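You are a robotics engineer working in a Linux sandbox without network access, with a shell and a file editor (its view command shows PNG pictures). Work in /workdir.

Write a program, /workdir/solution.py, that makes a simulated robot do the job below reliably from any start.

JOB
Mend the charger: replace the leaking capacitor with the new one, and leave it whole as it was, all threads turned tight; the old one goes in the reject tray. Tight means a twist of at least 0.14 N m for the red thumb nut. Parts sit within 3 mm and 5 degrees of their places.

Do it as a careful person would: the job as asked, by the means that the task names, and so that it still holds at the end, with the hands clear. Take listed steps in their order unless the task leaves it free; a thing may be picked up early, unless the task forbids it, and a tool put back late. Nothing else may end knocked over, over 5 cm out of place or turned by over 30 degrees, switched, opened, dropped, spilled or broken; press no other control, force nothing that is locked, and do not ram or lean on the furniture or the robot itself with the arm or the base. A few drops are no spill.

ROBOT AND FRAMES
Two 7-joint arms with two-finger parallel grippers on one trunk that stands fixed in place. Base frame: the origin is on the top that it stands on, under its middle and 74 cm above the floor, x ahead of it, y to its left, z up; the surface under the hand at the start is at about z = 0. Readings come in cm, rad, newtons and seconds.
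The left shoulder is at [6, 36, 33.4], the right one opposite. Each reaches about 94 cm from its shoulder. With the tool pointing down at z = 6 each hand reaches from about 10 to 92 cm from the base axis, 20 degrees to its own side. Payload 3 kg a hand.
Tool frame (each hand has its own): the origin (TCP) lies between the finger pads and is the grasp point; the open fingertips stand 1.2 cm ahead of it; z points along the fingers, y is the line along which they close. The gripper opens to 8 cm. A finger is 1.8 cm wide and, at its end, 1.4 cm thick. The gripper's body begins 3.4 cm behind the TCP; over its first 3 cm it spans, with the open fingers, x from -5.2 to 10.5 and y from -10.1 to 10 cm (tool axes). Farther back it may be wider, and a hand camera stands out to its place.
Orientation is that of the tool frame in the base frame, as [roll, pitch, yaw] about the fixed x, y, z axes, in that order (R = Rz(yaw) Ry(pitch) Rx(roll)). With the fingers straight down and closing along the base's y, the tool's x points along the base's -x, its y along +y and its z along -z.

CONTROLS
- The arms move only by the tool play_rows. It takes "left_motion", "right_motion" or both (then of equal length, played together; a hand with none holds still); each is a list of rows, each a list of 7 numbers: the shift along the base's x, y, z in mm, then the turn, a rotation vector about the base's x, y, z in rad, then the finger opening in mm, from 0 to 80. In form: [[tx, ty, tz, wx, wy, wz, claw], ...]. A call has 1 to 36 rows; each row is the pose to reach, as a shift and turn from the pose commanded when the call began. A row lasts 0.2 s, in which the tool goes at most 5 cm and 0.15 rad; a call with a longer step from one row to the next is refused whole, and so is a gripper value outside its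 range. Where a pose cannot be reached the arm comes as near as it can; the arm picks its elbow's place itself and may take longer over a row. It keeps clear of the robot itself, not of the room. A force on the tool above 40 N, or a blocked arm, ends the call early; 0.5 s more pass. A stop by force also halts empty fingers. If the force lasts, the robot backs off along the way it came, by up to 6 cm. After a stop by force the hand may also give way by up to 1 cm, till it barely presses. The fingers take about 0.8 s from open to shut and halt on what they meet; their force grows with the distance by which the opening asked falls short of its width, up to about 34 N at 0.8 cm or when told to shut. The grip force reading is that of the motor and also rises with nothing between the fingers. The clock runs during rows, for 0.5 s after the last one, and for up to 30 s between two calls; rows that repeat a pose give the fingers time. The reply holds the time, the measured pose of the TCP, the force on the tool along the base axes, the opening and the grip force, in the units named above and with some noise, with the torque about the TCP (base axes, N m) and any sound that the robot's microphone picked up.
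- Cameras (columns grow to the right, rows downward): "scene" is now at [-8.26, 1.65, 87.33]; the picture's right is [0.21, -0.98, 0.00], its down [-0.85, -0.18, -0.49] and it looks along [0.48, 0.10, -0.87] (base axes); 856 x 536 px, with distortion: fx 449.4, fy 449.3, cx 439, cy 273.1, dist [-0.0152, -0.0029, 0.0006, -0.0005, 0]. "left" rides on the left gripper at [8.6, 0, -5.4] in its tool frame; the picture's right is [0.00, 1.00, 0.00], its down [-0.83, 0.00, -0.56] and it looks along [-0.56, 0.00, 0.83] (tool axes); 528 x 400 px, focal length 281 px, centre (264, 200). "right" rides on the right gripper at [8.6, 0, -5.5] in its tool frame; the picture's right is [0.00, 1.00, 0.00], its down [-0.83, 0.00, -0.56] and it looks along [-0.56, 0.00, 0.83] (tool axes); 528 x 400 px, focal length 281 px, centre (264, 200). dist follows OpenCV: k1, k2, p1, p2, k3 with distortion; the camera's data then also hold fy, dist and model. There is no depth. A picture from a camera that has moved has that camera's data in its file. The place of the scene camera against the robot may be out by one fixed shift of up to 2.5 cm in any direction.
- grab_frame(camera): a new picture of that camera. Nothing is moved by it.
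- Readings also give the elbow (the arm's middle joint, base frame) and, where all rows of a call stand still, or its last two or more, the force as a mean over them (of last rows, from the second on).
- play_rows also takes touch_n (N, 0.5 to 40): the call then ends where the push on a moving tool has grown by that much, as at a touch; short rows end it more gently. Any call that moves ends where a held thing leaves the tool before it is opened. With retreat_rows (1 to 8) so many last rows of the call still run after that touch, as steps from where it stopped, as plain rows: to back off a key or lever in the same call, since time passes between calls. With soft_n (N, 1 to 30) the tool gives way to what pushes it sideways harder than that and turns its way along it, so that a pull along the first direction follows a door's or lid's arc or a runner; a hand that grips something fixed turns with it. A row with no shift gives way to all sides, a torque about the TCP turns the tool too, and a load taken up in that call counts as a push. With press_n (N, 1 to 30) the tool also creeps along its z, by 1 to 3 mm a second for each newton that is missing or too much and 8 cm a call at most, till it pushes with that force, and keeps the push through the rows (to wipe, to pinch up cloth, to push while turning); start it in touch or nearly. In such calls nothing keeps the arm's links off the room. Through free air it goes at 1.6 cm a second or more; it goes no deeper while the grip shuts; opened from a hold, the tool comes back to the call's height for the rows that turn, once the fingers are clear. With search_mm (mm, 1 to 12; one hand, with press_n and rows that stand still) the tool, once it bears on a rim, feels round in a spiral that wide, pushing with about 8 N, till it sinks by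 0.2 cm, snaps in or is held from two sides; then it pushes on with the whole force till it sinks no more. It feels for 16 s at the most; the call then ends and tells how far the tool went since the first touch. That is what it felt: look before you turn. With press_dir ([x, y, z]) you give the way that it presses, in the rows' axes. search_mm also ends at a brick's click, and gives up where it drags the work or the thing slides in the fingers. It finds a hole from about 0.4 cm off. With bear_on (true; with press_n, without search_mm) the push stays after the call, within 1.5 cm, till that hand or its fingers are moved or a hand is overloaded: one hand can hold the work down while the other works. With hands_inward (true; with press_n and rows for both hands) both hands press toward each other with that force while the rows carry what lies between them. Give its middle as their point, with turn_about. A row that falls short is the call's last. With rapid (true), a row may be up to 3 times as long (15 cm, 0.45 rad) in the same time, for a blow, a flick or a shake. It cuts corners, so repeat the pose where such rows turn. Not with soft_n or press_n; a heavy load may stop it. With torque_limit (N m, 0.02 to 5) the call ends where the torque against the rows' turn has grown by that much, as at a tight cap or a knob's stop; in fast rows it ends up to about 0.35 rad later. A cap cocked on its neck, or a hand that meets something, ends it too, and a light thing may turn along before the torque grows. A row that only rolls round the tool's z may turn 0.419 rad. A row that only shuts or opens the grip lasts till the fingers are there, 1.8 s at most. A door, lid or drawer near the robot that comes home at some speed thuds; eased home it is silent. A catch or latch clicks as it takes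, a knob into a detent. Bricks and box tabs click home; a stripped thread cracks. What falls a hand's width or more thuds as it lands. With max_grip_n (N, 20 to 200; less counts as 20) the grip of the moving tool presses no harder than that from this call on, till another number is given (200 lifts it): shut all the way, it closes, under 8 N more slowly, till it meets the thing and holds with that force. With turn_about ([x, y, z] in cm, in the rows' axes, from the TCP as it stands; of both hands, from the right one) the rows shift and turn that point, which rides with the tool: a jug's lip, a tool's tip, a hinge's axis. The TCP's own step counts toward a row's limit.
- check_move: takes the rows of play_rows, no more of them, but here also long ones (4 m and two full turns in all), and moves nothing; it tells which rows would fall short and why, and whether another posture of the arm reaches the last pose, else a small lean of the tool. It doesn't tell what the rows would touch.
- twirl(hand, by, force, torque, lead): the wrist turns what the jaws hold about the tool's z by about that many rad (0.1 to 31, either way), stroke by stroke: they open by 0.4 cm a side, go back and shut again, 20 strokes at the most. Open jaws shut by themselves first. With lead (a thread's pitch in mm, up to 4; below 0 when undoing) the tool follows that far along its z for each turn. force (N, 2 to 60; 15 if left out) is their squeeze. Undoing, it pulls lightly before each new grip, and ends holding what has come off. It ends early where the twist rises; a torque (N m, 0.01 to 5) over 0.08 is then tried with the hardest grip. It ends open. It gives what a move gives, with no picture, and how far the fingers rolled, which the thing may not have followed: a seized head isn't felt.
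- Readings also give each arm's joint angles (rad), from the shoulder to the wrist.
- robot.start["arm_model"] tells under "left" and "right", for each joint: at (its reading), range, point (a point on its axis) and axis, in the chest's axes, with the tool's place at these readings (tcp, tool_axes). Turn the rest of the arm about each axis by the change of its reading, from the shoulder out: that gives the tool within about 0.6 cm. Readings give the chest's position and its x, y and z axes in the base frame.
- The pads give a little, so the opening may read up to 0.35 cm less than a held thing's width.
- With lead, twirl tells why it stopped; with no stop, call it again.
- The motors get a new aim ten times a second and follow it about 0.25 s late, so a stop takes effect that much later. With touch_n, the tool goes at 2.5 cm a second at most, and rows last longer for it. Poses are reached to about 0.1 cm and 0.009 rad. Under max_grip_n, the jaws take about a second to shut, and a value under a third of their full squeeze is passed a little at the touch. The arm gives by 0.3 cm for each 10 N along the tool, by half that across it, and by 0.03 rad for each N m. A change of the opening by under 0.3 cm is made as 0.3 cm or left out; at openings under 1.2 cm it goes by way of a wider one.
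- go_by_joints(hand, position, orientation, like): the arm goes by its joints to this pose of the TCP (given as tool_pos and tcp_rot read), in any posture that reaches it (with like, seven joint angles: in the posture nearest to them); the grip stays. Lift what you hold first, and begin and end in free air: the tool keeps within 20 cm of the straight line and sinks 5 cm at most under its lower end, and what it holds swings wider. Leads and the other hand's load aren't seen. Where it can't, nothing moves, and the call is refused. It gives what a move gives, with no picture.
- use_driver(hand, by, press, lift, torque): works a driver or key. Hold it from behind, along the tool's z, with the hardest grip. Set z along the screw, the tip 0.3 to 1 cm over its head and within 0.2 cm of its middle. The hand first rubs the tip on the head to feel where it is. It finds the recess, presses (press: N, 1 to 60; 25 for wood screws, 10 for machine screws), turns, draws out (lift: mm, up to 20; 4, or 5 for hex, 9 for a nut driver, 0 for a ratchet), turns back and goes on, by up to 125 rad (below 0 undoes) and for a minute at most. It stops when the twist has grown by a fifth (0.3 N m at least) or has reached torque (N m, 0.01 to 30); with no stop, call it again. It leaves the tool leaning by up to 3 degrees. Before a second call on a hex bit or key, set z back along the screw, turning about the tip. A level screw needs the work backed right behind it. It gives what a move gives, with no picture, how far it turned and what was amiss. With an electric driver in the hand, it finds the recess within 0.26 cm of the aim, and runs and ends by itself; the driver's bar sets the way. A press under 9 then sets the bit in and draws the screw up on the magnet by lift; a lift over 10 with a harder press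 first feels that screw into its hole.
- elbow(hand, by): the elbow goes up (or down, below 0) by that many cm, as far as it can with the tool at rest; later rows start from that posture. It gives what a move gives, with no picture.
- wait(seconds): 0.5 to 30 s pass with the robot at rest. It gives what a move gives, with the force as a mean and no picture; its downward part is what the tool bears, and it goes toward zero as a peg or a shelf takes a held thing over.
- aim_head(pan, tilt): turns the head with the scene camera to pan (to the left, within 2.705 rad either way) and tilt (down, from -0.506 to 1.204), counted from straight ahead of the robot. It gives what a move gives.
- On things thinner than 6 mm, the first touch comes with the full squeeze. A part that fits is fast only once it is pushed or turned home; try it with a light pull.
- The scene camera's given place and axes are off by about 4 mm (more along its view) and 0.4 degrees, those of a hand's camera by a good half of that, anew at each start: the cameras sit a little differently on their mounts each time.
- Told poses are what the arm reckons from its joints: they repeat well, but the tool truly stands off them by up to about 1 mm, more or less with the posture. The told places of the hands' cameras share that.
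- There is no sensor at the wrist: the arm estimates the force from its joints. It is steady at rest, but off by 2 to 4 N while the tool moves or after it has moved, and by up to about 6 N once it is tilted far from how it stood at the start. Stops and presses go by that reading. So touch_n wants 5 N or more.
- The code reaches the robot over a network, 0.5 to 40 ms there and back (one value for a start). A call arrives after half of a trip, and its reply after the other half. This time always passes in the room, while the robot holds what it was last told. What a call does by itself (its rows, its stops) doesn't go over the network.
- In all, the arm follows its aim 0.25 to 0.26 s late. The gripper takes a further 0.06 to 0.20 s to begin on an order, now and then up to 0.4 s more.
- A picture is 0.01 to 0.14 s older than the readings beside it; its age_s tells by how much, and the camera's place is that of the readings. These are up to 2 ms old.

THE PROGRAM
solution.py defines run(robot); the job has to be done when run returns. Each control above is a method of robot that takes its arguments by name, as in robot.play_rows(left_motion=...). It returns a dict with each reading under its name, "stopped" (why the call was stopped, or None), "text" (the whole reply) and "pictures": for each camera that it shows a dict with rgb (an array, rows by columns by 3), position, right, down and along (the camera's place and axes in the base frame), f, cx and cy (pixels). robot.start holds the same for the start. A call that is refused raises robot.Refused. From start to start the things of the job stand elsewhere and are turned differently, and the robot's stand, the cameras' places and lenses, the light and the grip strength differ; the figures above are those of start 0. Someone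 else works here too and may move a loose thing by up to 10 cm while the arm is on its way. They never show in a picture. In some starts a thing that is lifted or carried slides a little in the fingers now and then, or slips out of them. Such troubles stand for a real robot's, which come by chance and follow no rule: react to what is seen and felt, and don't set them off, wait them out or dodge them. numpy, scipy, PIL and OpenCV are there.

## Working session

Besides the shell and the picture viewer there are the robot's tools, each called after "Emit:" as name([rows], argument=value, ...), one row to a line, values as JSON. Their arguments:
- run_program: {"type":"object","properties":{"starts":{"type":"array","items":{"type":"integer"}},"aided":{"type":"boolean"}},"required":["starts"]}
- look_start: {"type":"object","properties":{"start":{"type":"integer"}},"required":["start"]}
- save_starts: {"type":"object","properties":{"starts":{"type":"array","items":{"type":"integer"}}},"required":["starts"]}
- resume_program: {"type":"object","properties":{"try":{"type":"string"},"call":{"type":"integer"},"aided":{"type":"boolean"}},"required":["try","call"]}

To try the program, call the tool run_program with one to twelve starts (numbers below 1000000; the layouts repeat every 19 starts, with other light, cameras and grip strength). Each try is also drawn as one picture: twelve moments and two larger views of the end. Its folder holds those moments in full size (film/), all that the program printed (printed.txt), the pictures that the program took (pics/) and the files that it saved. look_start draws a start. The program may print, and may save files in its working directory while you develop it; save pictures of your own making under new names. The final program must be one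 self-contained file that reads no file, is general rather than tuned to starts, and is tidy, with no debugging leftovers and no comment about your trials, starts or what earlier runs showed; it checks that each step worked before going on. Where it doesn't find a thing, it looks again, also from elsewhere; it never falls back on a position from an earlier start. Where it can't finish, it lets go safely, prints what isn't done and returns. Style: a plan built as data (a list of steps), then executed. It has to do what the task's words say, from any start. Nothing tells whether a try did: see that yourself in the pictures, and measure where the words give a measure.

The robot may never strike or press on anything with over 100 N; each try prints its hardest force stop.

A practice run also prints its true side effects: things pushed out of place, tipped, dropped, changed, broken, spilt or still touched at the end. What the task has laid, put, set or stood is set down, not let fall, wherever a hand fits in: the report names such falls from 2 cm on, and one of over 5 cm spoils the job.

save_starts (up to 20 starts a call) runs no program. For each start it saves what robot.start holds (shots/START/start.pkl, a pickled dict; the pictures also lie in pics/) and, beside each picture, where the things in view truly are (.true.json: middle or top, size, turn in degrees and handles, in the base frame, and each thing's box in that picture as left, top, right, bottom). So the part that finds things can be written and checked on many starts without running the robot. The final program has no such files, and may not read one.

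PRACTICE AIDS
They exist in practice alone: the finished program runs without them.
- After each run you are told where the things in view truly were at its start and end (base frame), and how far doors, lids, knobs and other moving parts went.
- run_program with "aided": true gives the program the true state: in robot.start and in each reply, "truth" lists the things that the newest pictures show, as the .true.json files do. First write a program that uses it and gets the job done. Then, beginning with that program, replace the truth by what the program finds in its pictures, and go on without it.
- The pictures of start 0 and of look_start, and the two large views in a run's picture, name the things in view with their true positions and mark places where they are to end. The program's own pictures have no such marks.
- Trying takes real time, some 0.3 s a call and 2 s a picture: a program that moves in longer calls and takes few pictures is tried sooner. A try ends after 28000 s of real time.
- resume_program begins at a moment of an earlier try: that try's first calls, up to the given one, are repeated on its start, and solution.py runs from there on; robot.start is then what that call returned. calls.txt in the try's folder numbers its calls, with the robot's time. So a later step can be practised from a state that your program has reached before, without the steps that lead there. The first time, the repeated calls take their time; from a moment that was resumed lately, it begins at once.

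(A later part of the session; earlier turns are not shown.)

```bash
cd /workdir && sed -n 1,420p src/f_work.py
```

```text
# ---------------------------------------------------------------- the work

def camera_at(x, y, z, yaw, tilt=0.0):
    """The tool pose that brings the camera to a place, looking ahead along the yaw."""
    return level(x, y, z, yaw) @ turn(y=tilt) @ FLIP @ shift(-8.6, 0, 5.45)


def raised(pose, by):
    return shift(z=by) @ pose


AHEAD = deg(90)     # the right hand's handiest yaw
LOOKOUTS = [camera_at(x, y, z, deg(yaw), deg(tilt)) for x, y, z, yaw, tilt in (
    (26, -6, 40, 90, 25), (30, 17, 35, 90, 5), (38, 12, 35, 180, 10),
    (36, -10, 35, 180, 10), (34, 26, 33, 150, 10), (16, 12, 36, 30, 15), (40, 0, 38, 90, 20))]
CALIBRATION = ((225, 8, 23.5), (180, 7, 26), (135, 9, 23.5), (45, 7, 26), (5, 8, 23.5), (90, 11, 23.5))
HAND_OVER = level(38, 0, 28, -AHEAD) @ turn(y=deg(-45)) @ FLIP
IN_HAND = (0.5, 0.2, 0.5, 0.01, 0.15, 0.01)
SKEW = deg(35)      # the hand's turn from the line of the studs that clears them at the socket
TOUCH = 7.0         # N
LEAD = 1.0          # mm a turn
SNUG = 0.2          # N m at which the running down of a nut ends
TIGHT = 0.2         # N m that a nut has to bear: 0.14, and a margin for the wrist's coarse reading
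ENTRY = {NEW_CAPACITOR: SOCKET_TOP + 0.7, BOARD: STUD_TOP, SLEEVE: STUD_TOP, GUARD: STUD_TOP - 1.45, NUT: STUD_TOP}


def grasps(kind, pose):
    """Tool poses that grip a part on the bench, the one that allows fitting it first."""
    if not is_lying(pose):
        angles = (0, 180) if kind.period else (0, 30, -30, 60, -60, 90, -90, 120, -120, 150, -150, 180)
        return [pose @ level(0, 0, kind.grip, deg(angle)) @ FLIP for angle in angles]
    yaw = math.atan2(pose[1, 2], pose[0, 2])
    height = max(pose[2, 3] + 0.2, np.vstack(solids_of(kind, pose))[:, 2].min() + 1.45)
    foot, waist, top = (level(*carry(pose, [0, 0, z])[:2], height, yaw)
                        for z in (min(0.7, kind.grip - 2.3), kind.grip / 2, kind.grip - 0.4))
    return [foot @ FLIP] + [raised(spot, abs(lean) / 100) @ turn(z=deg(angle)) @ turn(y=deg(lean)) @ FLIP
                            for lean in (0, 25, -25) for spot in (waist, top, foot)
                            for angle in (0, 180, 15, -15, 165, -165, 30, -30, 150, -150)]


def awkwardness(arm, tool, kind, relief):
    """How badly a tool pose suits an arm and its open hand; zero if there is room all round."""
    return arm.strain(tool) + clash(relief, carry(tool, hand_points(kind.opening)))


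def finger_room(kind, pose):
    """The strip of mat where the fingers go round a part."""
    return carry(grasps(kind, pose)[0], box(0.7, kind.opening / 2 + 1.5, (0, 0))) * [1, 1, 0]


class Mender:
    """The steps of the job."""

    def __init__(self, robot):
        station = Station(robot)
        self.left = Arm(station, "left", RESTING, [0.0, deg(65), deg(130)])
        self.right = Arm(station, "right", TRAVEL, [deg(20), deg(-35)])
        self.bench = Bench()

    # ------------------------------------------------------------ looking

    def call_on(self, arm):
        """Get one arm ready for work, with the other at rest."""
        (self.left if arm is self.right else self.right).retire()
        arm.wake()

    def can_reach(self, arm, pose):
        self.call_on(arm)
        return arm.can_reach(pose)

    def look_from(self, arm, pose):
        self.call_on(arm)
        arm.fly(pose)
        view = arm.look()
        if arm.load:
            view.ignoring(arm.load)
        self.bench.note(view)
        return view

    def close_views(self, spot, size):
        """Arms and tool poses for views of a spot from nearly above, from several sides."""
        for arm, angle in itertools.product((self.right, self.left), (0, 60, -60, 30, -30, 90, -90, 120)):
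            yaw = deg(angle) + (AHEAD if arm is self.right else 0.0)
            pose = level(*spot[:2], 0, yaw) @ camera_at(-3.0 - size, 0, TRAVEL + 5.5, 0)
            if not arm.strain(pose):
                yield arm, pose

    def views_of(self, thing):
        """Close views of a thing, taken one by one as they are asked for."""
        size = np.linalg.norm(np.vstack(thing.solids)[:, :2] - thing.middle[:2], axis=1).max()
        for arm, pose in self.close_views(thing.middle, size):
            if self.can_reach(arm, pose):
                yield self.look_from(arm, pose)

    def search(self, thing):
        """Look for a thing, first where it was lost and then over the whole bench."""
        fallen = thing.seat is not None
        nearby = [] if thing.lost_over is None else list(self.close_views(thing.lost_over, 5.0))[:3]
        for arm, pose in nearby + [(self.right, lookout) for lookout in LOOKOUTS]:
            if self.can_reach(arm, pose):
                thing.offset = self.bench.recognise(thing, self.look_from(arm, pose), fallen)
                if thing.offset is not None and (not fallen or self.triangulate(thing)):
                    return
        raise Trouble(f"the {thing.name} is nowhere to be seen")

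    def triangulate(self, part):
        """Measure the height and the tilt of a part from two sides; tell whether it is truly there."""
        views = list(itertools.islice(self.views_of(part), 2))
        if len({view.arm for view in views}) > 1:
            views.pop()
        found = views and fit(part.kind.patches, part.pose, views, ANYWHERE, footing(part.pose), reaches=(20, 10, 5, 3, 2))
        part.offset = found.pose if found and found.support > 0.5 else None
        return part.offset is not None

    def find(self, thing):
        """Measure from close by where a thing lies, searching for it if it has gone."""
        for _ in range(3):
            if thing.offset is None:
                self.search(thing)
            expected, sighting = thing.middle, None
            for view in itertools.islice(self.views_of(thing), 2):
                sighting = self.bench.recognise(thing, view)
                if sighting is not None:
                    break
            thing.offset = sighting
            if sighting is not None and np.linalg.norm(thing.middle - expected) < 2.0:
                return view
        raise Trouble(f"the {thing.name} was not seen clearly")

    def confirm(self, thing, view):
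        """The pose in which a view shows a thing that should not have moved since it was found."""
        patches = shape_of(thing, self.bench.riders(thing))
        found = fit(patches, thing.pose, [view], ON_BENCH, footing(thing.pose), reaches=(20, 10, 5, 2))
        if found.support < 0.35 or np.greater(apart(thing.pose, found.pose), (1.0, 0.2)).any():
            raise Trouble(f"the {thing.name} is not where it was")
        return found.pose

    def gauge(self, part):
        """Measure how a part sits in the right hand; return the view of what lies beyond it."""
        view, patches = self.right.look(), BARREL if part.kind is NEW_CAPACITOR else part.kind.patches
        found = fit(patches, part.pose, [view], IN_HAND, self.right.pose, reaches=(14, 8, 4, 2))
        if found.support < 0.45:
            raise Trouble(f"the {part.name} was not seen in the fingers")
        part.rides_on(self.right, found.pose)
        return view.ignoring(part)

    def gauge_blades(self, part):
        """Measure with the left camera how the blades of a held capacitor stand."""
        view = self.left.look()
        poses = [part.pose @ turn(z=deg(roll)) for roll in range(0, 180, 15)]
        fits = [fit(BLADE_END, pose, [view], (0.3, 0.3, 0.3, 0.05, 0.05, 0.2), reaches=(10, 5, 3, 2)) for pose in poses]
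        tips = [fit(BLADE_TIPS, found.pose, [view], (0.03, 0.03, 0, 0, 0, 0.03), reaches=(3, 2)) for found in fits]
        found = max(tips, key=lambda found: found.support)
        if found.support < 0.5:
            raise Trouble(f"the blades of the {part.name} were not seen")
        part.rides_on(part.carrier, found.pose)

    # ------------------------------------------------------------ picking and placing

    def close_on(self, arm, part, grasp):
        """Bring the open fingers round a part along their own axis, and shut them on it."""
        if arm.move(grasp @ shift(z=-0.3), stride=0.6, touch=TOUCH + 2):
            raise Trouble(f"the fingers met something on their way to the {part.name}")
        arm.settle(grasp)
        if not -0.3 < arm.grip(part.kind.width - SQUEEZE) - part.kind.width < 0.8:
            arm.grip(part.kind.opening)
            raise Trouble(f"the fingers missed the {part.name}")

    def take(self, arm, part):
        """Note that a part is in the fingers, which square it and centre it between them."""
        hold = inverse(arm.pose) @ part.pose
        if is_lying(hold) or part.kind in (GUARD, BOARD):
            length = hold[:3, 2 if is_lying(hold) else 0]
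            hold = turn(z=-wrap(math.atan2(length[1], length[0]), math.pi)) @ hold
        elif part.kind is not NEW_CAPACITOR:
            hold = hold @ turn(z=-yaw_of(FLIP @ hold))
        part.carrier, part.offset, arm.load = arm, shift(y=-hold[1, 3]) @ hold, part

    def release(self, part, carrier):
        """Let go of a part, which then rides on the carrier, and draw the hand back."""
        arm = part.carrier
        part.rides_on(carrier, part.pose)
        arm.load = None
        arm.grip(part.kind.opening)
        arm.move(arm.pose @ shift(z=-3.0), stride=1.5)

    def taker(self, pose):
        """The hand that fetches a part: what lies on its side has to be passed over."""
        return self.left if is_lying(pose) else self.right

    def pick_up(self, arm, part, grasp):
        """Lift a part off the bench, after a last look that it is still there."""
        part.is_ready = False
        arm.grip(part.kind.opening)
        arm.fly(raised(grasp, 4.0))
        pose = self.confirm(part, arm.look())
        grasp, part.offset = pose @ inverse(part.pose) @ grasp, pose
        self.close_on(arm, part, grasp)
        self.take(arm, part)
        self.lift(part)

    def lift(self, part):
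        """Raise a held part straight up, feeling its way as long as it may be on the studs."""
        arm, charger = part.carrier, self.bench.charger
        rise = STUD_TOP + 0.5 - part.pose[2, 3]
        if part.kind is OLD_CAPACITOR:
            arm.move(raised(arm.pose, 1.5), stride=0.4)
        elif 0 < rise < 6 and np.linalg.norm((part.middle - place_of(charger.pose))[:2]) < 8:
            if arm.move(raised(arm.pose, rise), stride=0.4, touch=2 * TOUCH):
                self.release(part, charger)
                raise Trouble(f"the {part.name} is stuck")
        arm.move(at_height(arm.pose, TRAVEL))

    def lower(self, part, target, onto=None):
        """Bring a held part down on what lies under the target pose."""
        arm = part.carrier
        goal = target @ inverse(part.offset)
        arm.fly(raised(goal, 4.0))
        if onto:
            self.confirm(onto, arm.look().ignoring(part))
        if arm.move(raised(goal, 0.7), stride=0.6, touch=TOUCH + 2):
            raise Trouble(f"something lies where the {part.name} was to go")
        if not arm.move(raised(goal, -0.8), stride=0.15, touch=TOUCH):
            raise Trouble(f"the {part.name} met nothing to stand on")

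    def free_places(self, part, rest, margin=0, tolerance=0):
        """Poses on the bare mat from which a part can be fetched, the handiest first."""
        kind, charger, relief = part.kind, self.bench.charger, self.bench.relief(without=part)
        for other in self.bench.parts.values():
            for pose in (other.parking, other.offset if other.carrier is None else None):
                if other is not part and pose is not None:
                    handled_meanwhile = other.seat[2, 3] <= part.seat[2, 3]
                    strips = [finger_room(other.kind, pose)] if handled_meanwhile else []
                    relief = piled_up(relief, solids_of(other.kind, pose) + strips)
        relief = cv2.dilate(relief, np.ones((2 * margin + 1,) * 2, np.uint8))
        x, y = np.abs(np.vstack(solids_of(kind, rest))[:, :2]).max(axis=0) + 0.7
        area = np.array([(a, b, 0) for a in np.linspace(-x, x, int(3 * x)) for b in np.linspace(-y, y, int(3 * y))])
        near = carry(charger.pose, [12, 6, 0] if x > 5 else [-24, 0, 0]) if part.parking is None else part.parking[:3, 3]
        free = (relief == 0) & (GRID[..., 0] > 11) & (GRID[..., 0] < charger.pose[0, 3] + 11)
        spots = itertools.product(GRID[::2, ::2][free[::2, ::2]], np.radians((0, 30, -30, 60, -60, 90, -90)))
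        for spot, angle in sorted(spots, key=lambda pair: math.dist(pair[0], near[:2]) + 6 * abs(pair[1])):
            place = level(*spot, 0, angle if is_lying(rest) else AHEAD + angle)
            spare = tolerance - clash(relief, carry(place, area))
            if spare >= 0 and awkwardness(self.taker(rest), grasps(kind, place @ rest)[0], kind, relief) <= spare:
                yield place @ rest

    def set_down(self, part):
        """Put a held part on a free place of the mat, or the board for want of one on the guard."""
        arm, relief, guard = part.carrier, self.bench.relief(), self.bench.parts["guard"]
        lowest = min(patch.corners[:, 2].min() for patch in part.kind.patches)
        rest = part.kind.rests[-1] if is_lying(part.offset) else shift(z=-lowest)
        places = [self.free_places(part, rest, tolerance=tolerance) for tolerance in (0, 3, 15)]
        if part.kind is BOARD and guard.carrier is None and guard.offset is not None:
            places.insert(1, [raised(guard.pose, 1.6)])
        for place in itertools.chain(*places):
            tool = place @ inverse(part.offset)
            if not (is_lying(rest) and awkwardness(arm, tool, part.kind, relief)) and self.can_reach(arm, tool):
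                arm.fly(at_height(tool, TRAVEL))
                if not is_lying(rest):
                    self.gauge(part)
                self.lower(part, place, guard if place[2, 3] > rest[2, 3] + 1 else None)
                self.release(part, None)
                part.offset = shift(*(place_of(part.pose) - place_of(place))[:2]) @ place
                return
        raise Trouble(f"there is no room for the {part.name}")

    def choose_grasp(self, part):
        """An arm and a grasp for a part on the bench, and whether it can be fitted from that grasp."""
        relief, options = self.bench.relief(without=part), grasps(part.kind, part.pose)
        proper = options[:1] if part.kind.period or is_lying(part.pose) else options
        choices = [(self.taker(part.pose), grasp, True) for grasp in proper]
        choices += [(arm, grasp, False) for arm in (self.right, self.left) for grasp in options]
        costs = [awkwardness(arm, grasp, part.kind, relief) for arm, grasp, _ in choices]
        for index in np.argsort(costs, kind="stable"):
            if costs[index] < 30 and self.can_reach(*choices[index][:2]):
                return choices[index]
        raise Trouble(f"neither hand can get at the {part.name}")

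    def fetch(self, part):
        """Get a part from wherever it lies into the right hand, held as it is needed for fitting."""
        if part.carrier is self.bench.charger:
            self.detach(part)
        for _ in range(4):
            if part.carrier is self.right and part.is_ready:
                return
            if part.carrier is not None:
                self.set_down(part)
            self.bench.update_round(part, self.find(part))
            arm, grasp, proper = self.choose_grasp(part)
            self.pick_up(arm, part, grasp)
            if proper and arm is self.left:
                self.pass_over(part)
            part.is_ready = proper
        raise Trouble(f"the {part.name} cannot be taken the right way")

    def pass_over(self, part):
        """Give a part that the left hand holds crosswise to the right hand, top first."""
        left, right = self.left, self.right
        left.fly(HAND_OVER)
        if part.kind is NEW_CAPACITOR:
            self.gauge_blades(part)
        along = -part.pose[:3, 2]
        across = unit(np.cross(along, left.pose[:3, 2]))
        facing = part.pose @ shift(z=part.kind.grip)
        facing[:3, :3] = np.array([np.cross(across, along), across, along]).T
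        skew = yaw_of(FLIP @ inverse(facing) @ part.pose)
        roll = min(np.radians(range(-35, 36, 5)), key=lambda roll: abs(abs(wrap(skew + roll, math.pi)) - SKEW) + abs(roll) / 2)
        grasp = facing @ turn(z=roll if part.kind.period else 0.0)
        right.grip(part.kind.opening)
        right.move(grasp @ shift(z=-10), grasp @ shift(z=-3))
        self.close_on(right, part, grasp)
        self.take(right, part)
        left.load = None
        left.grip(part.kind.opening)
        left.move(left.pose @ shift(1.0, 0, -1.5), stride=1.0)
        if part.kind is NEW_CAPACITOR:
            self.gauge_blades(part)
        self.part_hands()
        self.call_on(right)

    def part_hands(self):
        """Draw the empty hand away if the two have met."""
        if apart(self.left.pose, self.right.pose)[0] < 8:
            arm, way = (self.left, shift(4.0, 0, -4.0)) if self.right.load else (self.right, shift(z=-10.0))
            arm.move(arm.pose @ way, stride=1.5)

    def recover(self):
        """Bring the hands into free air after a trouble, and note a part that has left the fingers."""
        for arm in (self.right, self.left):
            if arm.has_lost_load():
                arm.load.is_lost()
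                arm.load = None
            if arm.load is None and arm.opening < arm.gap - 0.3:
                arm.grip(min(arm.gap + 1.2, 8.0))
            if arm.pose[2, 3] < TRAVEL - 1:
                back = arm.pose @ shift(z=-3.0)
                arm.move(back, at_height(back, max(TRAVEL, back[2, 3])), stride=1.0)
        self.part_hands()

    def give_up(self):
        """Put down whatever is in the hands, and take them away."""
        self.recover()
        for arm in (self.right, self.left):
            if arm.load:
                self.set_down(arm.load)
        self.stand_back()

    # ------------------------------------------------------------ steps

    def survey(self):
        """Find the charger, the tray and the new capacitor, and see where the mat is bare."""
        views = [self.look_from(self.right, lookout) for lookout in LOOKOUTS[:4]]
        for thing in (self.bench.charger, self.bench.tray, self.bench.parts["new capacitor"]):
            for view in views:
                if thing.offset is None:
                    thing.offset = self.bench.recognise(thing, view)
            if thing.offset is None:
                self.search(thing)

    def calibrate(self):
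        """Learn how the right camera sits on its mount, by viewing the charger from all round."""
        charger = self.bench.charger
        if charger.offset is None:
            self.search(charger)
        x, y, _ = place_of(charger.pose)
        poses = [level(x, y, 0, deg(yaw)) @ camera_at(-back, 0, z, 0) for yaw, back, z in CALIBRATION]
        views = [self.look_from(self.right, pose) for pose in poses if not self.right.strain(pose)]
        patches = shape_of(charger, self.bench.riders(charger))
        found = fit(patches, charger.pose, views, ON_BENCH, mount_slack=(0.3,) * 3 + (0.005,) * 3,
                    reaches=(20, 10, 5, 3, 2))
        if found.support < 0.7:
            charger.offset = None
            raise Trouble("the views of the charger do not agree")
        charger.offset, self.right.mount = found.pose, found.mount

    def share_out_the_mat(self):
        """Keep a place free for each part that will have to be put down, the large ones first."""
        for name in ("guard", "new capacitor", "first nut", "second nut", "first sleeve", "second sleeve", "board"):
            part = self.bench.parts[name]
            places = (place for margin in (1, 0) for place in self.free_places(part, part.kind.rests[0], margin))
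            part.parking = next((place for place in itertools.islice(places, 30)
                                 if is_lying(place) or self.right.can_reach(grasps(part.kind, place)[0])), None)

    def unscrew(self, part, grasp):
        """Turn a nut till it comes off its thread."""
        arm = self.right
        for _ in range(6):
            if "come off" in arm.twirl(-31, lead=-LEAD)["text"]:
                part.rides_on(part.carrier, raised(part.pose, arm.pose[2, 3] - grasp[2, 3]))
                return
            arm.settle(at_height(grasp, arm.pose[2, 3]))
        raise Trouble(f"the {part.name} does not come off")

    def detach(self, part):
        """Take a part off the charger."""
        arm, charger = self.right, self.bench.charger
        self.find(charger)
        grasp = part.pose @ level(0, 0, part.kind.grip, -SKEW if part.kind.rests[0] is not UPRIGHT else 0.0) @ FLIP
        arm.grip(part.kind.opening)
        arm.fly(at_height(grasp, STUD_TOP + 3))
        self.check_charger(arm.look())
        self.close_on(arm, part, grasp)
        if part.kind is NUT:
            self.unscrew(part, grasp)
        self.take(arm, part)
        part.is_ready = True
        self.lift(part)
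        arm.fly(at_height(grasp, TRAVEL))

    def check_charger(self, view):
        charger = self.bench.charger
        if apart(charger.pose, self.confirm(charger, view))[0] > 0.5:
            raise Trouble("the charger has moved")

    def take_off(self, name):
        """Take a part off the charger and stand it on the mat."""
        part = self.bench.parts[name]
        self.fetch(part)
```

```bash
cd /workdir && sed -n '421,$p' src/f_work.py; cat src/g_plan.py; cat dev/hook.py
```

```text
        self.set_down(part)

    def discard(self, name):
        """Pull the old capacitor and lay it in the tray."""
        part, tray = self.bench.parts[name], self.bench.tray
        self.fetch(part)
        self.find(tray)
        relief = self.bench.relief(without=tray)
        yaws = sorted(np.arange(4) * math.pi / 2 + yaw_of(tray.pose), key=lambda yaw: abs(wrap(yaw - AHEAD)))
        for yaw, side in itertools.product(yaws, (1, -1)):
            target = level(*place_of(tray.pose)[:2], 1.15, yaw) @ shift(-1.5 * side) @ turn(y=deg(20) * side)
            tool = target @ inverse(part.offset)
            if not awkwardness(self.right, tool, part.kind, relief) and self.can_reach(self.right, tool):
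                self.lower(part, target, tray)
                self.release(part, tray)
                self.look_from(*next(self.close_views(tray.middle, 7.0)))
                return
        raise Trouble("the hand does not fit over the tray")

    def line_up(self, part):
        """Bring a part just over its studs or its socket, and tell the tool pose that seats it."""
        arm, charger = self.right, self.bench.charger
        if arm.load and arm.load.kind in (GUARD, BOARD):
            self.set_down(arm.load)
        self.find(charger)
        self.fetch(part)
        if part.kind.period == math.pi and abs(yaw_of(FLIP @ part.offset)) > math.pi / 2:
            part.offset = part.offset @ turn(z=math.pi)
        seat = charger.pose @ part.seat
        arm.fly(at_height(seat, STUD_TOP + 1.0) @ inverse(part.offset))
        self.check_charger(self.gauge(part))
        over = at_height(seat, ENTRY[part.kind] + 0.4) @ inverse(part.offset)
        if arm.move(raised(over, 0.3), stride=0.6, touch=TOUCH + 2):
            raise Trouble(f"the {part.name} met something on its way down")
        arm.settle(over)
        return seat @ inverse(part.offset)

    def slide_home(self, part, goal):
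        """Lower a part till it bears, and tell how far it is then seen to stand over its seat."""
        self.right.move(raised(goal, -0.5), stride=0.15, touch=TOUCH + 3)
        self.gauge(part)
        return part.pose[2, 3] - part.seat[2, 3]

    def thread_on(self, part, proud):
        """Slide a part down the studs till it stands no more than so much over its seat."""
        goal = self.line_up(part)
        if self.slide_home(part, goal) > proud:
            self.right.stand(press_n=8, search_mm=3)
            if self.slide_home(part, at_height(self.right.pose, goal[2, 3])) > proud:
                raise Trouble(f"the {part.name} does not go down")

    def leave_fitted(self, part):
        self.release(part, self.bench.charger)
        part.offset, part.parking = part.seat, None

    def put_back(self, name):
        """Put a part onto the studs."""
        part = self.bench.parts[name]
        self.thread_on(part, proud=0.3)
        self.leave_fitted(part)

    def plug_in(self, name):
        """Push the new capacitor into the socket."""
        part, arm = self.bench.parts[name], self.right
        self.slide_home(part, self.line_up(part))
        for force in (20, 28):
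            if "snap" in arm.stand(press_n=force, search_mm=3)["text"]:
                break
        self.gauge(part)
        if part.pose[2, 3] - part.seat[2, 3] > 0.25:
            raise Trouble(f"the {name} does not go into the socket")
        self.leave_fitted(part)

    def screw_on(self, name):
        """Put a nut on its stud, run it down and turn it tight."""
        part, arm, charger = self.bench.parts[name], self.right, self.bench.charger
        self.thread_on(part, proud=0.8)
        seated = charger.pose @ part.seat @ shift(z=part.kind.grip) @ FLIP
        height = part.pose[2, 3] + part.kind.grip - 0.1
        part.carrier, part.offset, part.parking, arm.load = charger, part.seat, None, None
        arm.grip(part.kind.opening)
        rolled = 0.0
        for _ in range(7):
            arm.settle(at_height(seated, max(height, seated[2, 3])))
            reply = arm.twirl(31, lead=LEAD, torque=SNUG)
            rolled, height = rolled + abs(reply["fingers rolled"]), arm.pose[2, 3]
            if "twist" in reply["text"] and rolled > 25:
                arm.settle(seated)
                if arm.wring() >= TIGHT:
                    arm.move(raised(arm.pose, 3.0))
                    return
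        raise Trouble(f"the {name} does not get tight")

    def stand_back(self):
        """Take both hands away."""
        for arm in (self.right, self.left):
            arm.retire()


# ---------------------------------------------------------------- the plan

Step = namedtuple("Step", "words action part", defaults=(None,))

PLAN = [
    Step("look over the bench", Mender.survey),
    Step("measure the camera's mount", Mender.calibrate),
    Step("choose where to put the parts down", Mender.share_out_the_mat),
    Step("undo the first thumb nut", Mender.take_off, "first nut"),
    Step("undo the second thumb nut", Mender.take_off, "second nut"),
    Step("lift off the guard", Mender.take_off, "guard"),
    Step("lift off the first sleeve", Mender.take_off, "first sleeve"),
    Step("lift off the second sleeve", Mender.take_off, "second sleeve"),
    Step("lift off the board", Mender.take_off, "board"),
    Step("put the leaking capacitor in the reject tray", Mender.discard, "old capacitor"),
    Step("plug in the new capacitor", Mender.plug_in, "new capacitor"),
    Step("put the board back", Mender.put_back, "board"),
    Step("put the second sleeve back", Mender.put_back, "second sleeve"),
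    Step("put the first sleeve back", Mender.put_back, "first sleeve"),
    Step("put the guard back", Mender.put_back, "guard"),
    Step("turn the second thumb nut tight", Mender.screw_on, "second nut"),
    Step("turn the first thumb nut tight", Mender.screw_on, "first nut"),
    Step("take the hands away", Mender.stand_back),
]
TRIES = 4


def carry_out(mender, step):
    """Do one step, trying again after a trouble; tell whether it is done."""
    for attempt in range(TRIES):
        try:
            if attempt:
                mender.recover()
            step.action(mender, *([step.part] if step.part else []))
            return True
        except Trouble as trouble:
            print(f"While trying to {step.words}: {trouble}.")
    return False


def run(robot):
    mender = Mender(robot)
    for number, step in enumerate(PLAN):
        if not carry_out(mender, step):
            print("Not done: " + "; ".join(left.words for left in PLAN[number:]) + ".")
            carry_out(mender, Step("let go", Mender.give_up))
            return
    print("The charger is mended.")

# ---- dev hook
import pickle as _pk, time as _time, sys as _sys, traceback as _tb, base64 as _b64
np.set_printoptions(precision=2, suppress=True, linewidth=170)
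_N=[0]; _CALLS=[0]; _T={}
NAMES={'charger':'charger','reject tray':'reject tray','old capacitor':'leaking capacitor','new capacitor':'new capacitor','board':'regulator board','guard':'slotted guard','first sleeve':'spacer sleeve','second sleeve':'spacer sleeve','first nut':'red thumb nut','second nut':'red thumb nut'}
def extra(r):
    std=('t:','left_','right_','chest','head pan','left joints','right joints')
    return ' | '.join(l for l in r['text'].split('\n') if l and not l.startswith(std))
_print=print
def log(*a):
    with open('log.txt','a') as f: _print('[%d %.0f]'%(_CALLS[0],_T.get('t',0)),*a,file=f)
def print(*a): log('***',*a); _print(_CALLS[0],*[str(x)[:150] for x in a])
_call=Station.call
def _dev_call(self,control,**k):
    r=_call(self,control,**k); _CALLS[0]+=1; _T['t']=self.readings['t']; _T['st']=self
    if control not in('grab_frame','check_move'): open('joints.txt','a').write('%d %s %s\n'%(_CALLS[0],control[:5],' '.join('%s %s'%(np.round(r[h+'_tool_pos']),np.round(r[h+'_joint angles'],1)) for h in('right','left'))))
    if control=='grab_frame': _T['truth']=r.get('truth')
    elif control!='check_move' and (r.get('stopped') or 'heard' in r['text'] or control=='twirl' or 'press_n' in k or 'out of reach' in r['text']):
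        h=k.get('hand') or ('left' if 'left_motion' in k else 'right')
        log('  ',control,'z%.2f'%r[h+'_tool_pos'][2],'F',r[h+'_contact_force'],'gap',r[h+'_finger_gap'],extra(r).replace('the force on the tool changed by as much as was asked','TOUCH').split('; the commanded pose')[0][:300],'T%s'%r[h+'_torque'] if control=='twirl' else '')
    return r
Station.call=_dev_call
_look=Arm.look
def _dev_look(self):
    v=_look(self); _N[0]+=1; f=_sys._getframe(1); pic=self.station.readings['pictures'][self.side]
    tag='/'.join(g.function for g in __import__('inspect').stack(0)[1:5])
    d=dict(pic={k:x for k,x in pic.items() if k!='rgb'},side=self.side,pose=self.pose,gap=self.gap,mount=self.mount.copy(),white=self.white,truth=_T.get('truth'),t=_T['t'],call=_CALLS[0],tag=tag,step=_T.get('step'),state=snap(_T['m']) if 'm' in _T else None,png=cv2.imencode('.png',pic['rgb'])[1])
    _pk.dump(d,open('v%03d.pkl'%_N[0],'wb'))
    return v
Arm.look=_dev_look
def err(part):
    if part.offset is None: return 'unknown'
    m=carry(part.pose,[0,-3.2,5.6]) if part.kind is CHARGER else part.middle
    ts=[t for t in _T.get('truth') or [] if t['name']==NAMES[part.name] and 'centre' in t]
    s='%s yaw%.1f tilt%.1f'%(m,math.degrees(yaw_of(part.pose)),math.degrees(math.acos(np.clip(part.pose[2,2],-1,1))))
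    if ts:
        t=min(ts,key=lambda t:np.linalg.norm(m-t['centre'])); s+=' err%s true %s/%s'%(m-t['centre'],t['yaw'],t['tilt'])
    return s
def after(name,say):
    f=getattr(Mender,name)
    def g(self,*a,**k):
        r=f(self,*a,**k); log('  ',name,say(self,r,*a)); return r
    setattr(Mender,name,g)
def holdof(p):
    h=FLIP@p.offset if abs(p.offset[2,2])>.5 else p.offset; return 'hold%s rot%s'%(place_of(p.offset),np.degrees(turn_of(h)).round(1))
after('find',lambda m,r,p:p.name+' '+err(p))
after('gauge',lambda m,r,p,*a:holdof(p)+' s%.2f '%_T['sup']+err(p))
after('triangulate',lambda m,r,p:p.name+' s%.2f '%_T['sup']+err(p))
after('gauge_blades',lambda m,r,p:'%s hold%s spin%.1f '%(p.carrier.side,place_of(p.offset),math.degrees(yaw_of((FLIP if p.carrier is m.right else turn(y=deg(90)))@p.offset)))+err(p))
after('choose_grasp',lambda m,r,p:'%s %s %s yaw%.0f cost%.1f'%(r[0].side,r[2],place_of(r[1]),math.degrees(yaw_of(r[1]@FLIP)),awkwardness(r[0],r[1],p.kind,m.bench.relief(without=p))))
after('take',lambda m,r,a,p:holdof(p)+' gap%.2f'%a.gap)
_wring=Arm.wring
def _dw(self):
    L=[]; mv=self.move
    def m2(*a,**k): mv(*a,**k); L.append('%.2f/%.2f'%(self.read('torque')[2],self.gap))
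    self.move=m2
    try: r=_wring(self)
    finally: del self.move
    log('   wring %.2f'%r,' '.join(L[8:]),'idle %.2f'%np.mean([float(x.split('/')[0]) for x in L[:8]])); return r
Arm.wring=_dw
def things(m): return {'charger':m.bench.charger,'reject tray':m.bench.tray,**m.bench.parts}
_fit=fit
def fit(*a,**k):
    r=_fit(*a,**k); _T['sup']=r.support; return r
after('confirm',lambda m,r,p,v:'%s d%s dyaw%.1f s%.2f'%(p.name,place_of(r)-place_of(p.pose),math.degrees(yaw_of(r@inverse(p.pose))),_T['sup']))
after('slide_home',lambda m,r,p,g:'%s left %.2f F%s'%(p.name,r,m.right.read('contact_force')))
def snap(m,full=False):
    nm=lambda c:None if c is None else getattr(c,'side',None) or c.name
    return dict(things={k:(nm(p.carrier),p.offset) for k,p in things(m).items()},parking={k:p.parking for k,p in things(m).items()},ready={k:p.is_ready for k,p in things(m).items()},heights=m.bench.heights.astype(np.uint8) if full else None,arms={a.side:(a.mount,a.white,a.opening,nm(a.load)) for a in(m.left,m.right)})
def restore(m,s):
    by={**things(m),'left':m.left,'right':m.right,None:None}
    for k,(c,o) in s['things'].items(): by[k].carrier,by[k].offset,by[k].parking=by[c],o,s['parking'][k]
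    for k,(mo,w,op,l) in s['arms'].items(): a=by[k]; a.mount,a.white,a.opening,a.load=mo,w,op,by[l]
    for k,x in s.get('ready',{}).items(): by[k].is_ready=x
    m.bench.heights=s['heights'].astype(np.float32)
def resumed(robot):
    S=_pk.loads(__import__('zlib').decompress(_b64.b64decode(STATE))); robot.start['arm_model']=S['arm_model']; m=_T['m']=Mender(robot); restore(m,S['state']); _CALLS[0]=S['call']
    return m
_carry_out=carry_out
def carry_out(m,step):
    _T['m']=m; i=_T['step']=PLAN.index(step) if step in PLAN else 99
    _pk.dump(dict(state=snap(m,True),call=_CALLS[0],arm_model=m.right.station.readings['arm_model']),open('s%02d.pkl'%i,'wb'))
    if i==3: log(str({n[:8]:p.parking is not None and (*place_of(p.parking)[:2].round().astype(int).tolist(),round(math.degrees(yaw_of(p.parking)))) for n,p in m.bench.parts.items()}))
    log('STEP',i,step.words,'j',m.right.read('joint angles')[[0,1,2,6]].round(1))
    return _carry_out(m,step)
def steps(m,a,b=None):
    for s in PLAN[a:b]:
        if not carry_out(m,s): return print('gave up')
_run=run
def guarded(f,*a):
    try: f(*a)
    except Exception as e: log(_tb.format_exc()); print('CRASH',repr(e)[:200],_tb.extract_tb(e.__traceback__)[-1][1:3])
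def run(robot): guarded(_run,robot)
```

```bash
cd /workdir; cat dev/see.py dev/ev.py dev/lg.sh dev/state.py dev/ed.py; nproc; ls runs | tail -20
```

```text
# see.py RUN call... : the pictures taken at (or next after) these calls, with the believed state drawn
exec(open('/workdir/dev/vis.py').read())
def at(r,calls):
    vs=runviews('/workdir/runs/'+r,True); out=[]
    for c in calls:
        v=next(v for v in vs if v.d['call']>=c); v.arm=FakeArm(v.d['side']); v.arm.mount,v.arm.white=v.d['mount'],v.d['white'] if v.d['white'] is not None else mat_colour(v.rgb); out.append(v)
    return out
if __name__=='__main__' and len(sys.argv)>2:
    ims=[]
    for a in sys.argv[1:]:
        if '_' in a: r=a; continue
        v=at(r,[int(a)])[0]; ims.append(label(v.rgb[:,:,::-1].copy(),'%s %d %s'%(r[-2:],v.d['call'],v.d['tag'][:28])))
    sheet(ims,3 if len(ims)>4 else 2,sc=.8 if len(ims)>4 else 1)
# supports of hover / gauge fits over the saved pictures
__name__='x'; exec(open('/workdir/dev/vis.py').read())
import collections
acc=collections.defaultdict(list)
for r in sorted(glob.glob('runs/%s*'%sys.argv[1])):
    for v in runviews(r,True):
        tag=v.d['tag'].split('/')[0]
        if tag not in('pick_up','gauge') or v.d['step']>17: continue
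        b=benchof(v); p=b.parts[PLAN[v.d['step']].part]
        if 'slide_home' in v.d['tag'] and p.kind is SLEEVE: tag='seat'
        if tag=='pick_up':
            fs=[fit(p.kind.patches,q,[v],ON_BENCH,footing(p.pose),reaches=(20,10,5,2)) for q in lookalikes(p.kind,p.pose,p.middle)]
            f=max(fs,key=lambda f:f.merit)
            if len(fs)==8: print('%s/%d:%.2f|%.2f'%(r[-2:],v.d['call'],max(f.support for f in fs[:4]),max(f.support for f in fs[4:])),end=' ')
        else: f=fit(BARREL if p.kind is NEW_CAPACITOR else p.kind.patches,p.pose,[v],IN_HAND,v.tool,reaches=(14,8,4,2))
        acc[p.kind.mark[0],tag].append(f.support)
print()
for k,a in sorted(acc.items()): print(k,len(a),np.sort(a)[:6],'%.2f'%np.median(a))
#!/bin/bash
# lg.sh RUN from to : log lines by call number
awk -v a=$2 -v b=$3 '{n=substr($1,2)+0; if(n>=a&&n<=b) print}' /workdir/runs/$1/log.txt | sed -e 's/^\[\([0-9]*\) [0-9]*\] */\1 /' -e 's/  */ /g' -e 's/stopped in row [0-9]* ([a-z]* hand): //' -e 's/While trying to [^:]*: //' -e 's/ tilt0.0//' -e 's/out of reach, approached as far as the arm can/OOR/' | cut -c1-${4:-170}
# state.py RUN STEP -> dev/st.py with the state embedded; prints the call to resume at
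import sys,pickle,base64,zlib
r,i=sys.argv[1],int(sys.argv[2]); S=pickle.load(open('%s/s%02d.pkl'%(r,i),'rb'))
open('/workdir/dev/st.py','w').write('STATE=%r\n'%base64.b64encode(zlib.compress(pickle.dumps(S)))); print('resume',r,'call',S['call'])
def sub(p,*pairs):
    p='/workdir/'+p; s=open(p).read()
    for a,b in pairs:
        assert a in s,(p,a); s=s.replace(a,b)
    open(p,'w').write(s)
def between(p,a,b,new):
    p='/workdir/'+p; s=open(p).read(); i=s.index(a); j=s.index(b,i+1) if b else len(s); open(p,'w').write(s[:i]+new+s[j:])
2
026_start2
027_start16
028_start2
029_start2
030_start2
031_start2
032_start2
033_start19
033_start20
033_start22
033_start23
033_start24
033_start25
033_start26
033_start27
033_start28
033_start29
033_start32
033_start35
034_start35
```

```bash
cd /workdir && grep -h "gauge_blades" runs/033_start*/log.txt runs/026_start2/log.txt | cut -c1-190; dev/lg.sh 033_start23 330 400 220
```

```text
[260 690]    gauge_blades left hold[0.89 0.08 0.11] spin166.5 [38.12 -0.91 28.7 ] yaw70.7 tilt45.7 err[ 0.02 -0.01  0.3 ] true 71.0/45
[270 706]    gauge_blades right hold[-0.06 -0.08  3.68] spin-32.9 [38.23 -0.77 28.71] yaw71.9 tilt45.4 err[0.03 0.03 0.31] true 72.0/45
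[341 773]    gauge_blades left hold[0.7  0.13 0.23] spin-178.7 [38.11 -1.05 28.67] yaw91.9 tilt45.3 err[ 0.21 -0.25  0.27] true 91.0/45
[349 786]    gauge_blades right hold[-0.09 -0.08  3.68] spin-154.6 [38.26 -0.97 28.65] yaw-96.3 tilt45.6 err[ 0.16 -0.17  0.35] true 91.0/45
[243 659]    gauge_blades left hold[0.63 0.11 0.29] spin-176.5 [38.06 -1.13 28.78] yaw95.2 tilt44.9 err[ 0.06 -0.23  0.08] true 93.0/45
[253 674]    gauge_blades right hold[-0.06 -0.11  3.73] spin33.7 [38.11 -1.04 28.72] yaw95.1 tilt44.4 err[ 0.11 -0.14  0.02] true 93.0/45
[247 670]    gauge_blades left hold[ 0.73 -0.12  0.17] spin167.9 [37.84 -1.04 28.75] yaw73.2 tilt45.7 err[-0.16 -0.14  0.25] true 75.0/46
[255 684]    gauge_blades right hold[-0.07  0.05  3.66] spin-31.0 [37.76 -0.98 28.74] yaw74.9 tilt45.3 err[-0.14 -0.08  0.34] true 75.0/45
[316 924]    gauge_blades left hold[0.73 0.08 0.25] spin10.3 [38.02 -1.12 28.63] yaw-75.3 tilt45.8 err[ 0.12 -0.22  0.13] true 104.0/45
[326 940]    gauge_blades right hold[ 0.01 -0.04  3.61] spin-143.0 [38.13 -1.09 28.63] yaw-72.8 tilt45.7 err[ 0.13 -0.09  0.23] true 104.0/46
[224 590]    gauge_blades left hold[ 0.84  0.1  -0.07] spin0.8 [38.13 -0.82 28.86] yaw-88.5 tilt45.8 err[ 0.13 -0.12  0.46] true 91.0/45
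[232 605]    gauge_blades right hold[-0.09 -0.29  3.69] spin145.7 [38.32 -0.52 28.99] yaw-88.3 tilt45.3 err[0.12 0.08 0.39] true 92.0/45
332 choose_grasp left True [15.95 -1.79 1.7 ] yaw-163 cost0.0
335 confirm new capacitor d[ 0.14 -0.26 0. ] dyaw-0.8 s0.47
338 take hold[0.71 0. 0.21] rot[-127.3 -0. 127.3] gap2.86
341 gauge_blades left hold[0.7 0.13 0.23] spin-178.7 [38.11 -1.05 28.67] yaw91.9 tilt45.3 err[ 0.21 -0.25 0.27] true 91.0/45
346 take hold[0.02 0. 3.61] rot[ 0.1 0. 31.2] gap2.89
349 gauge_blades right hold[-0.09 -0.08 3.68] spin-154.6 [38.26 -0.97 28.65] yaw-96.3 tilt45.6 err[ 0.16 -0.17 0.35] true 91.0/45
356 gauge hold[-0.04 0.05 3.77] rot[-0.3 -1.7 25.4] s0.84 [22.43 20.12 13.77] yaw89.5 tilt1.3 err[ 0.03 0.12 -0.13] true 95.0/1
356 confirm charger d[-0.02 -0.09 0. ] dyaw-0.2 s0.81
359 play_rows z6.91 F [-0.2, 0.1, -1.3] gap 2.89 TOUCH 
360 gauge hold[-0.08 0.07 3.71] rot[-0.6 -2.9 25.4] s0.92 [22.53 20.17 4.81] yaw90.0 tilt1.2 err[-0.07 0.07 -0.09] true 95.0/2
360 slide_home new capacitor left 0.74 F[-0.2 0.1 -1.3]
361 play_rows z6.56 F [-1.6, 0.3, -1.8] gap 2.86 the right tool went since the first touch: [0.52, 0.17, -0.35] | it sank and bears again, or is held from two sides 
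362 play_rows z6.23 F [0.5, -0.3, -0.5] gap 2.86 the right tool went since the first touch: [-0.18, 0.11, -0.3] | it sank and bears again, or is held from two sides 
363 gauge hold[0.03 0.07 3.67] rot[-0.2 -1.4 25.4] s0.84 [22.83 20.33 4.2 ] yaw84.7 tilt2.8 err[-0.07 0.13 -0.1 ] true 92.0/7
365 STEP 11 put the board back j [0.9 0.6 0.4 0.5]
368 find charger [25.81 20.1 5.6 ] yaw89.9 err[-0.19 0.1 -0. ] true -90.0/0
371 find board [28.06 36.11 2.8 ] yaw30.1 err[-0.04 0.01 -0.1 ] true -150.0/0
372 choose_grasp right True [28.06 36.11 3.4 ] yaw30 cost0.0
374 elbow z18.07 F [-0.2, 0.0, -1.4] gap 4.56 right hand OOR: row 1 
376 confirm board d[-0.03 0.03 0. ] dyaw0.1 s0.83
379 take hold[0.02 0. 1.81] rot[-0.1 -0. -0. ] gap2.97
381 elbow z17.99 F [-0.7, 1.2, -2.7] gap 2.97 right hand OOR: row 1 
383 gauge hold[-0.05 0.04 1.77] rot[-0. 0.1 -0.1] s0.75 [22.54 20.13 13.49] yaw89.8 tilt0.1 err[-0.06 0.03 -0.01] true -90.0/0
383 confirm charger d[ 0.26 -0.08 0. ] dyaw0.1 s0.69
386 play_rows z8.65 F [0.1, -0.3, -0.7] gap 2.97 TOUCH 
387 gauge hold[-0.02 0.04 1.78] rot[-0. 0.1 -0.1] s0.72 [22.59 20.13 8.06] yaw89.8 tilt0.3 err[-0.11 0.03 -0.04] true -90.0/0
387 slide_home board left 0.17 F[ 0.1 -0.3 -0.7]
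389 STEP 12 put the second sleeve back j [0.1 1.1 1.3 0.4]
391 elbow z11.68 F [-0.1, 0.6, -2.0] gap 4.35 right hand OOR: row 1 
393 find charger [25.81 20.1 5.6 ] yaw90.2 err[-0.19 0.1 -0. ] true -90.0/0
396 find second sleeve [28.95 8.07 1.6 ] yaw89.9 err[-0.05 0.07 0. ] true -90.0/0
397 choose_grasp right True [28.95 8.07 2.7 ] yaw90 cost0.0
400 confirm second sleeve d[-0. -0.02 0. ] dyaw0.0 s0.84
```

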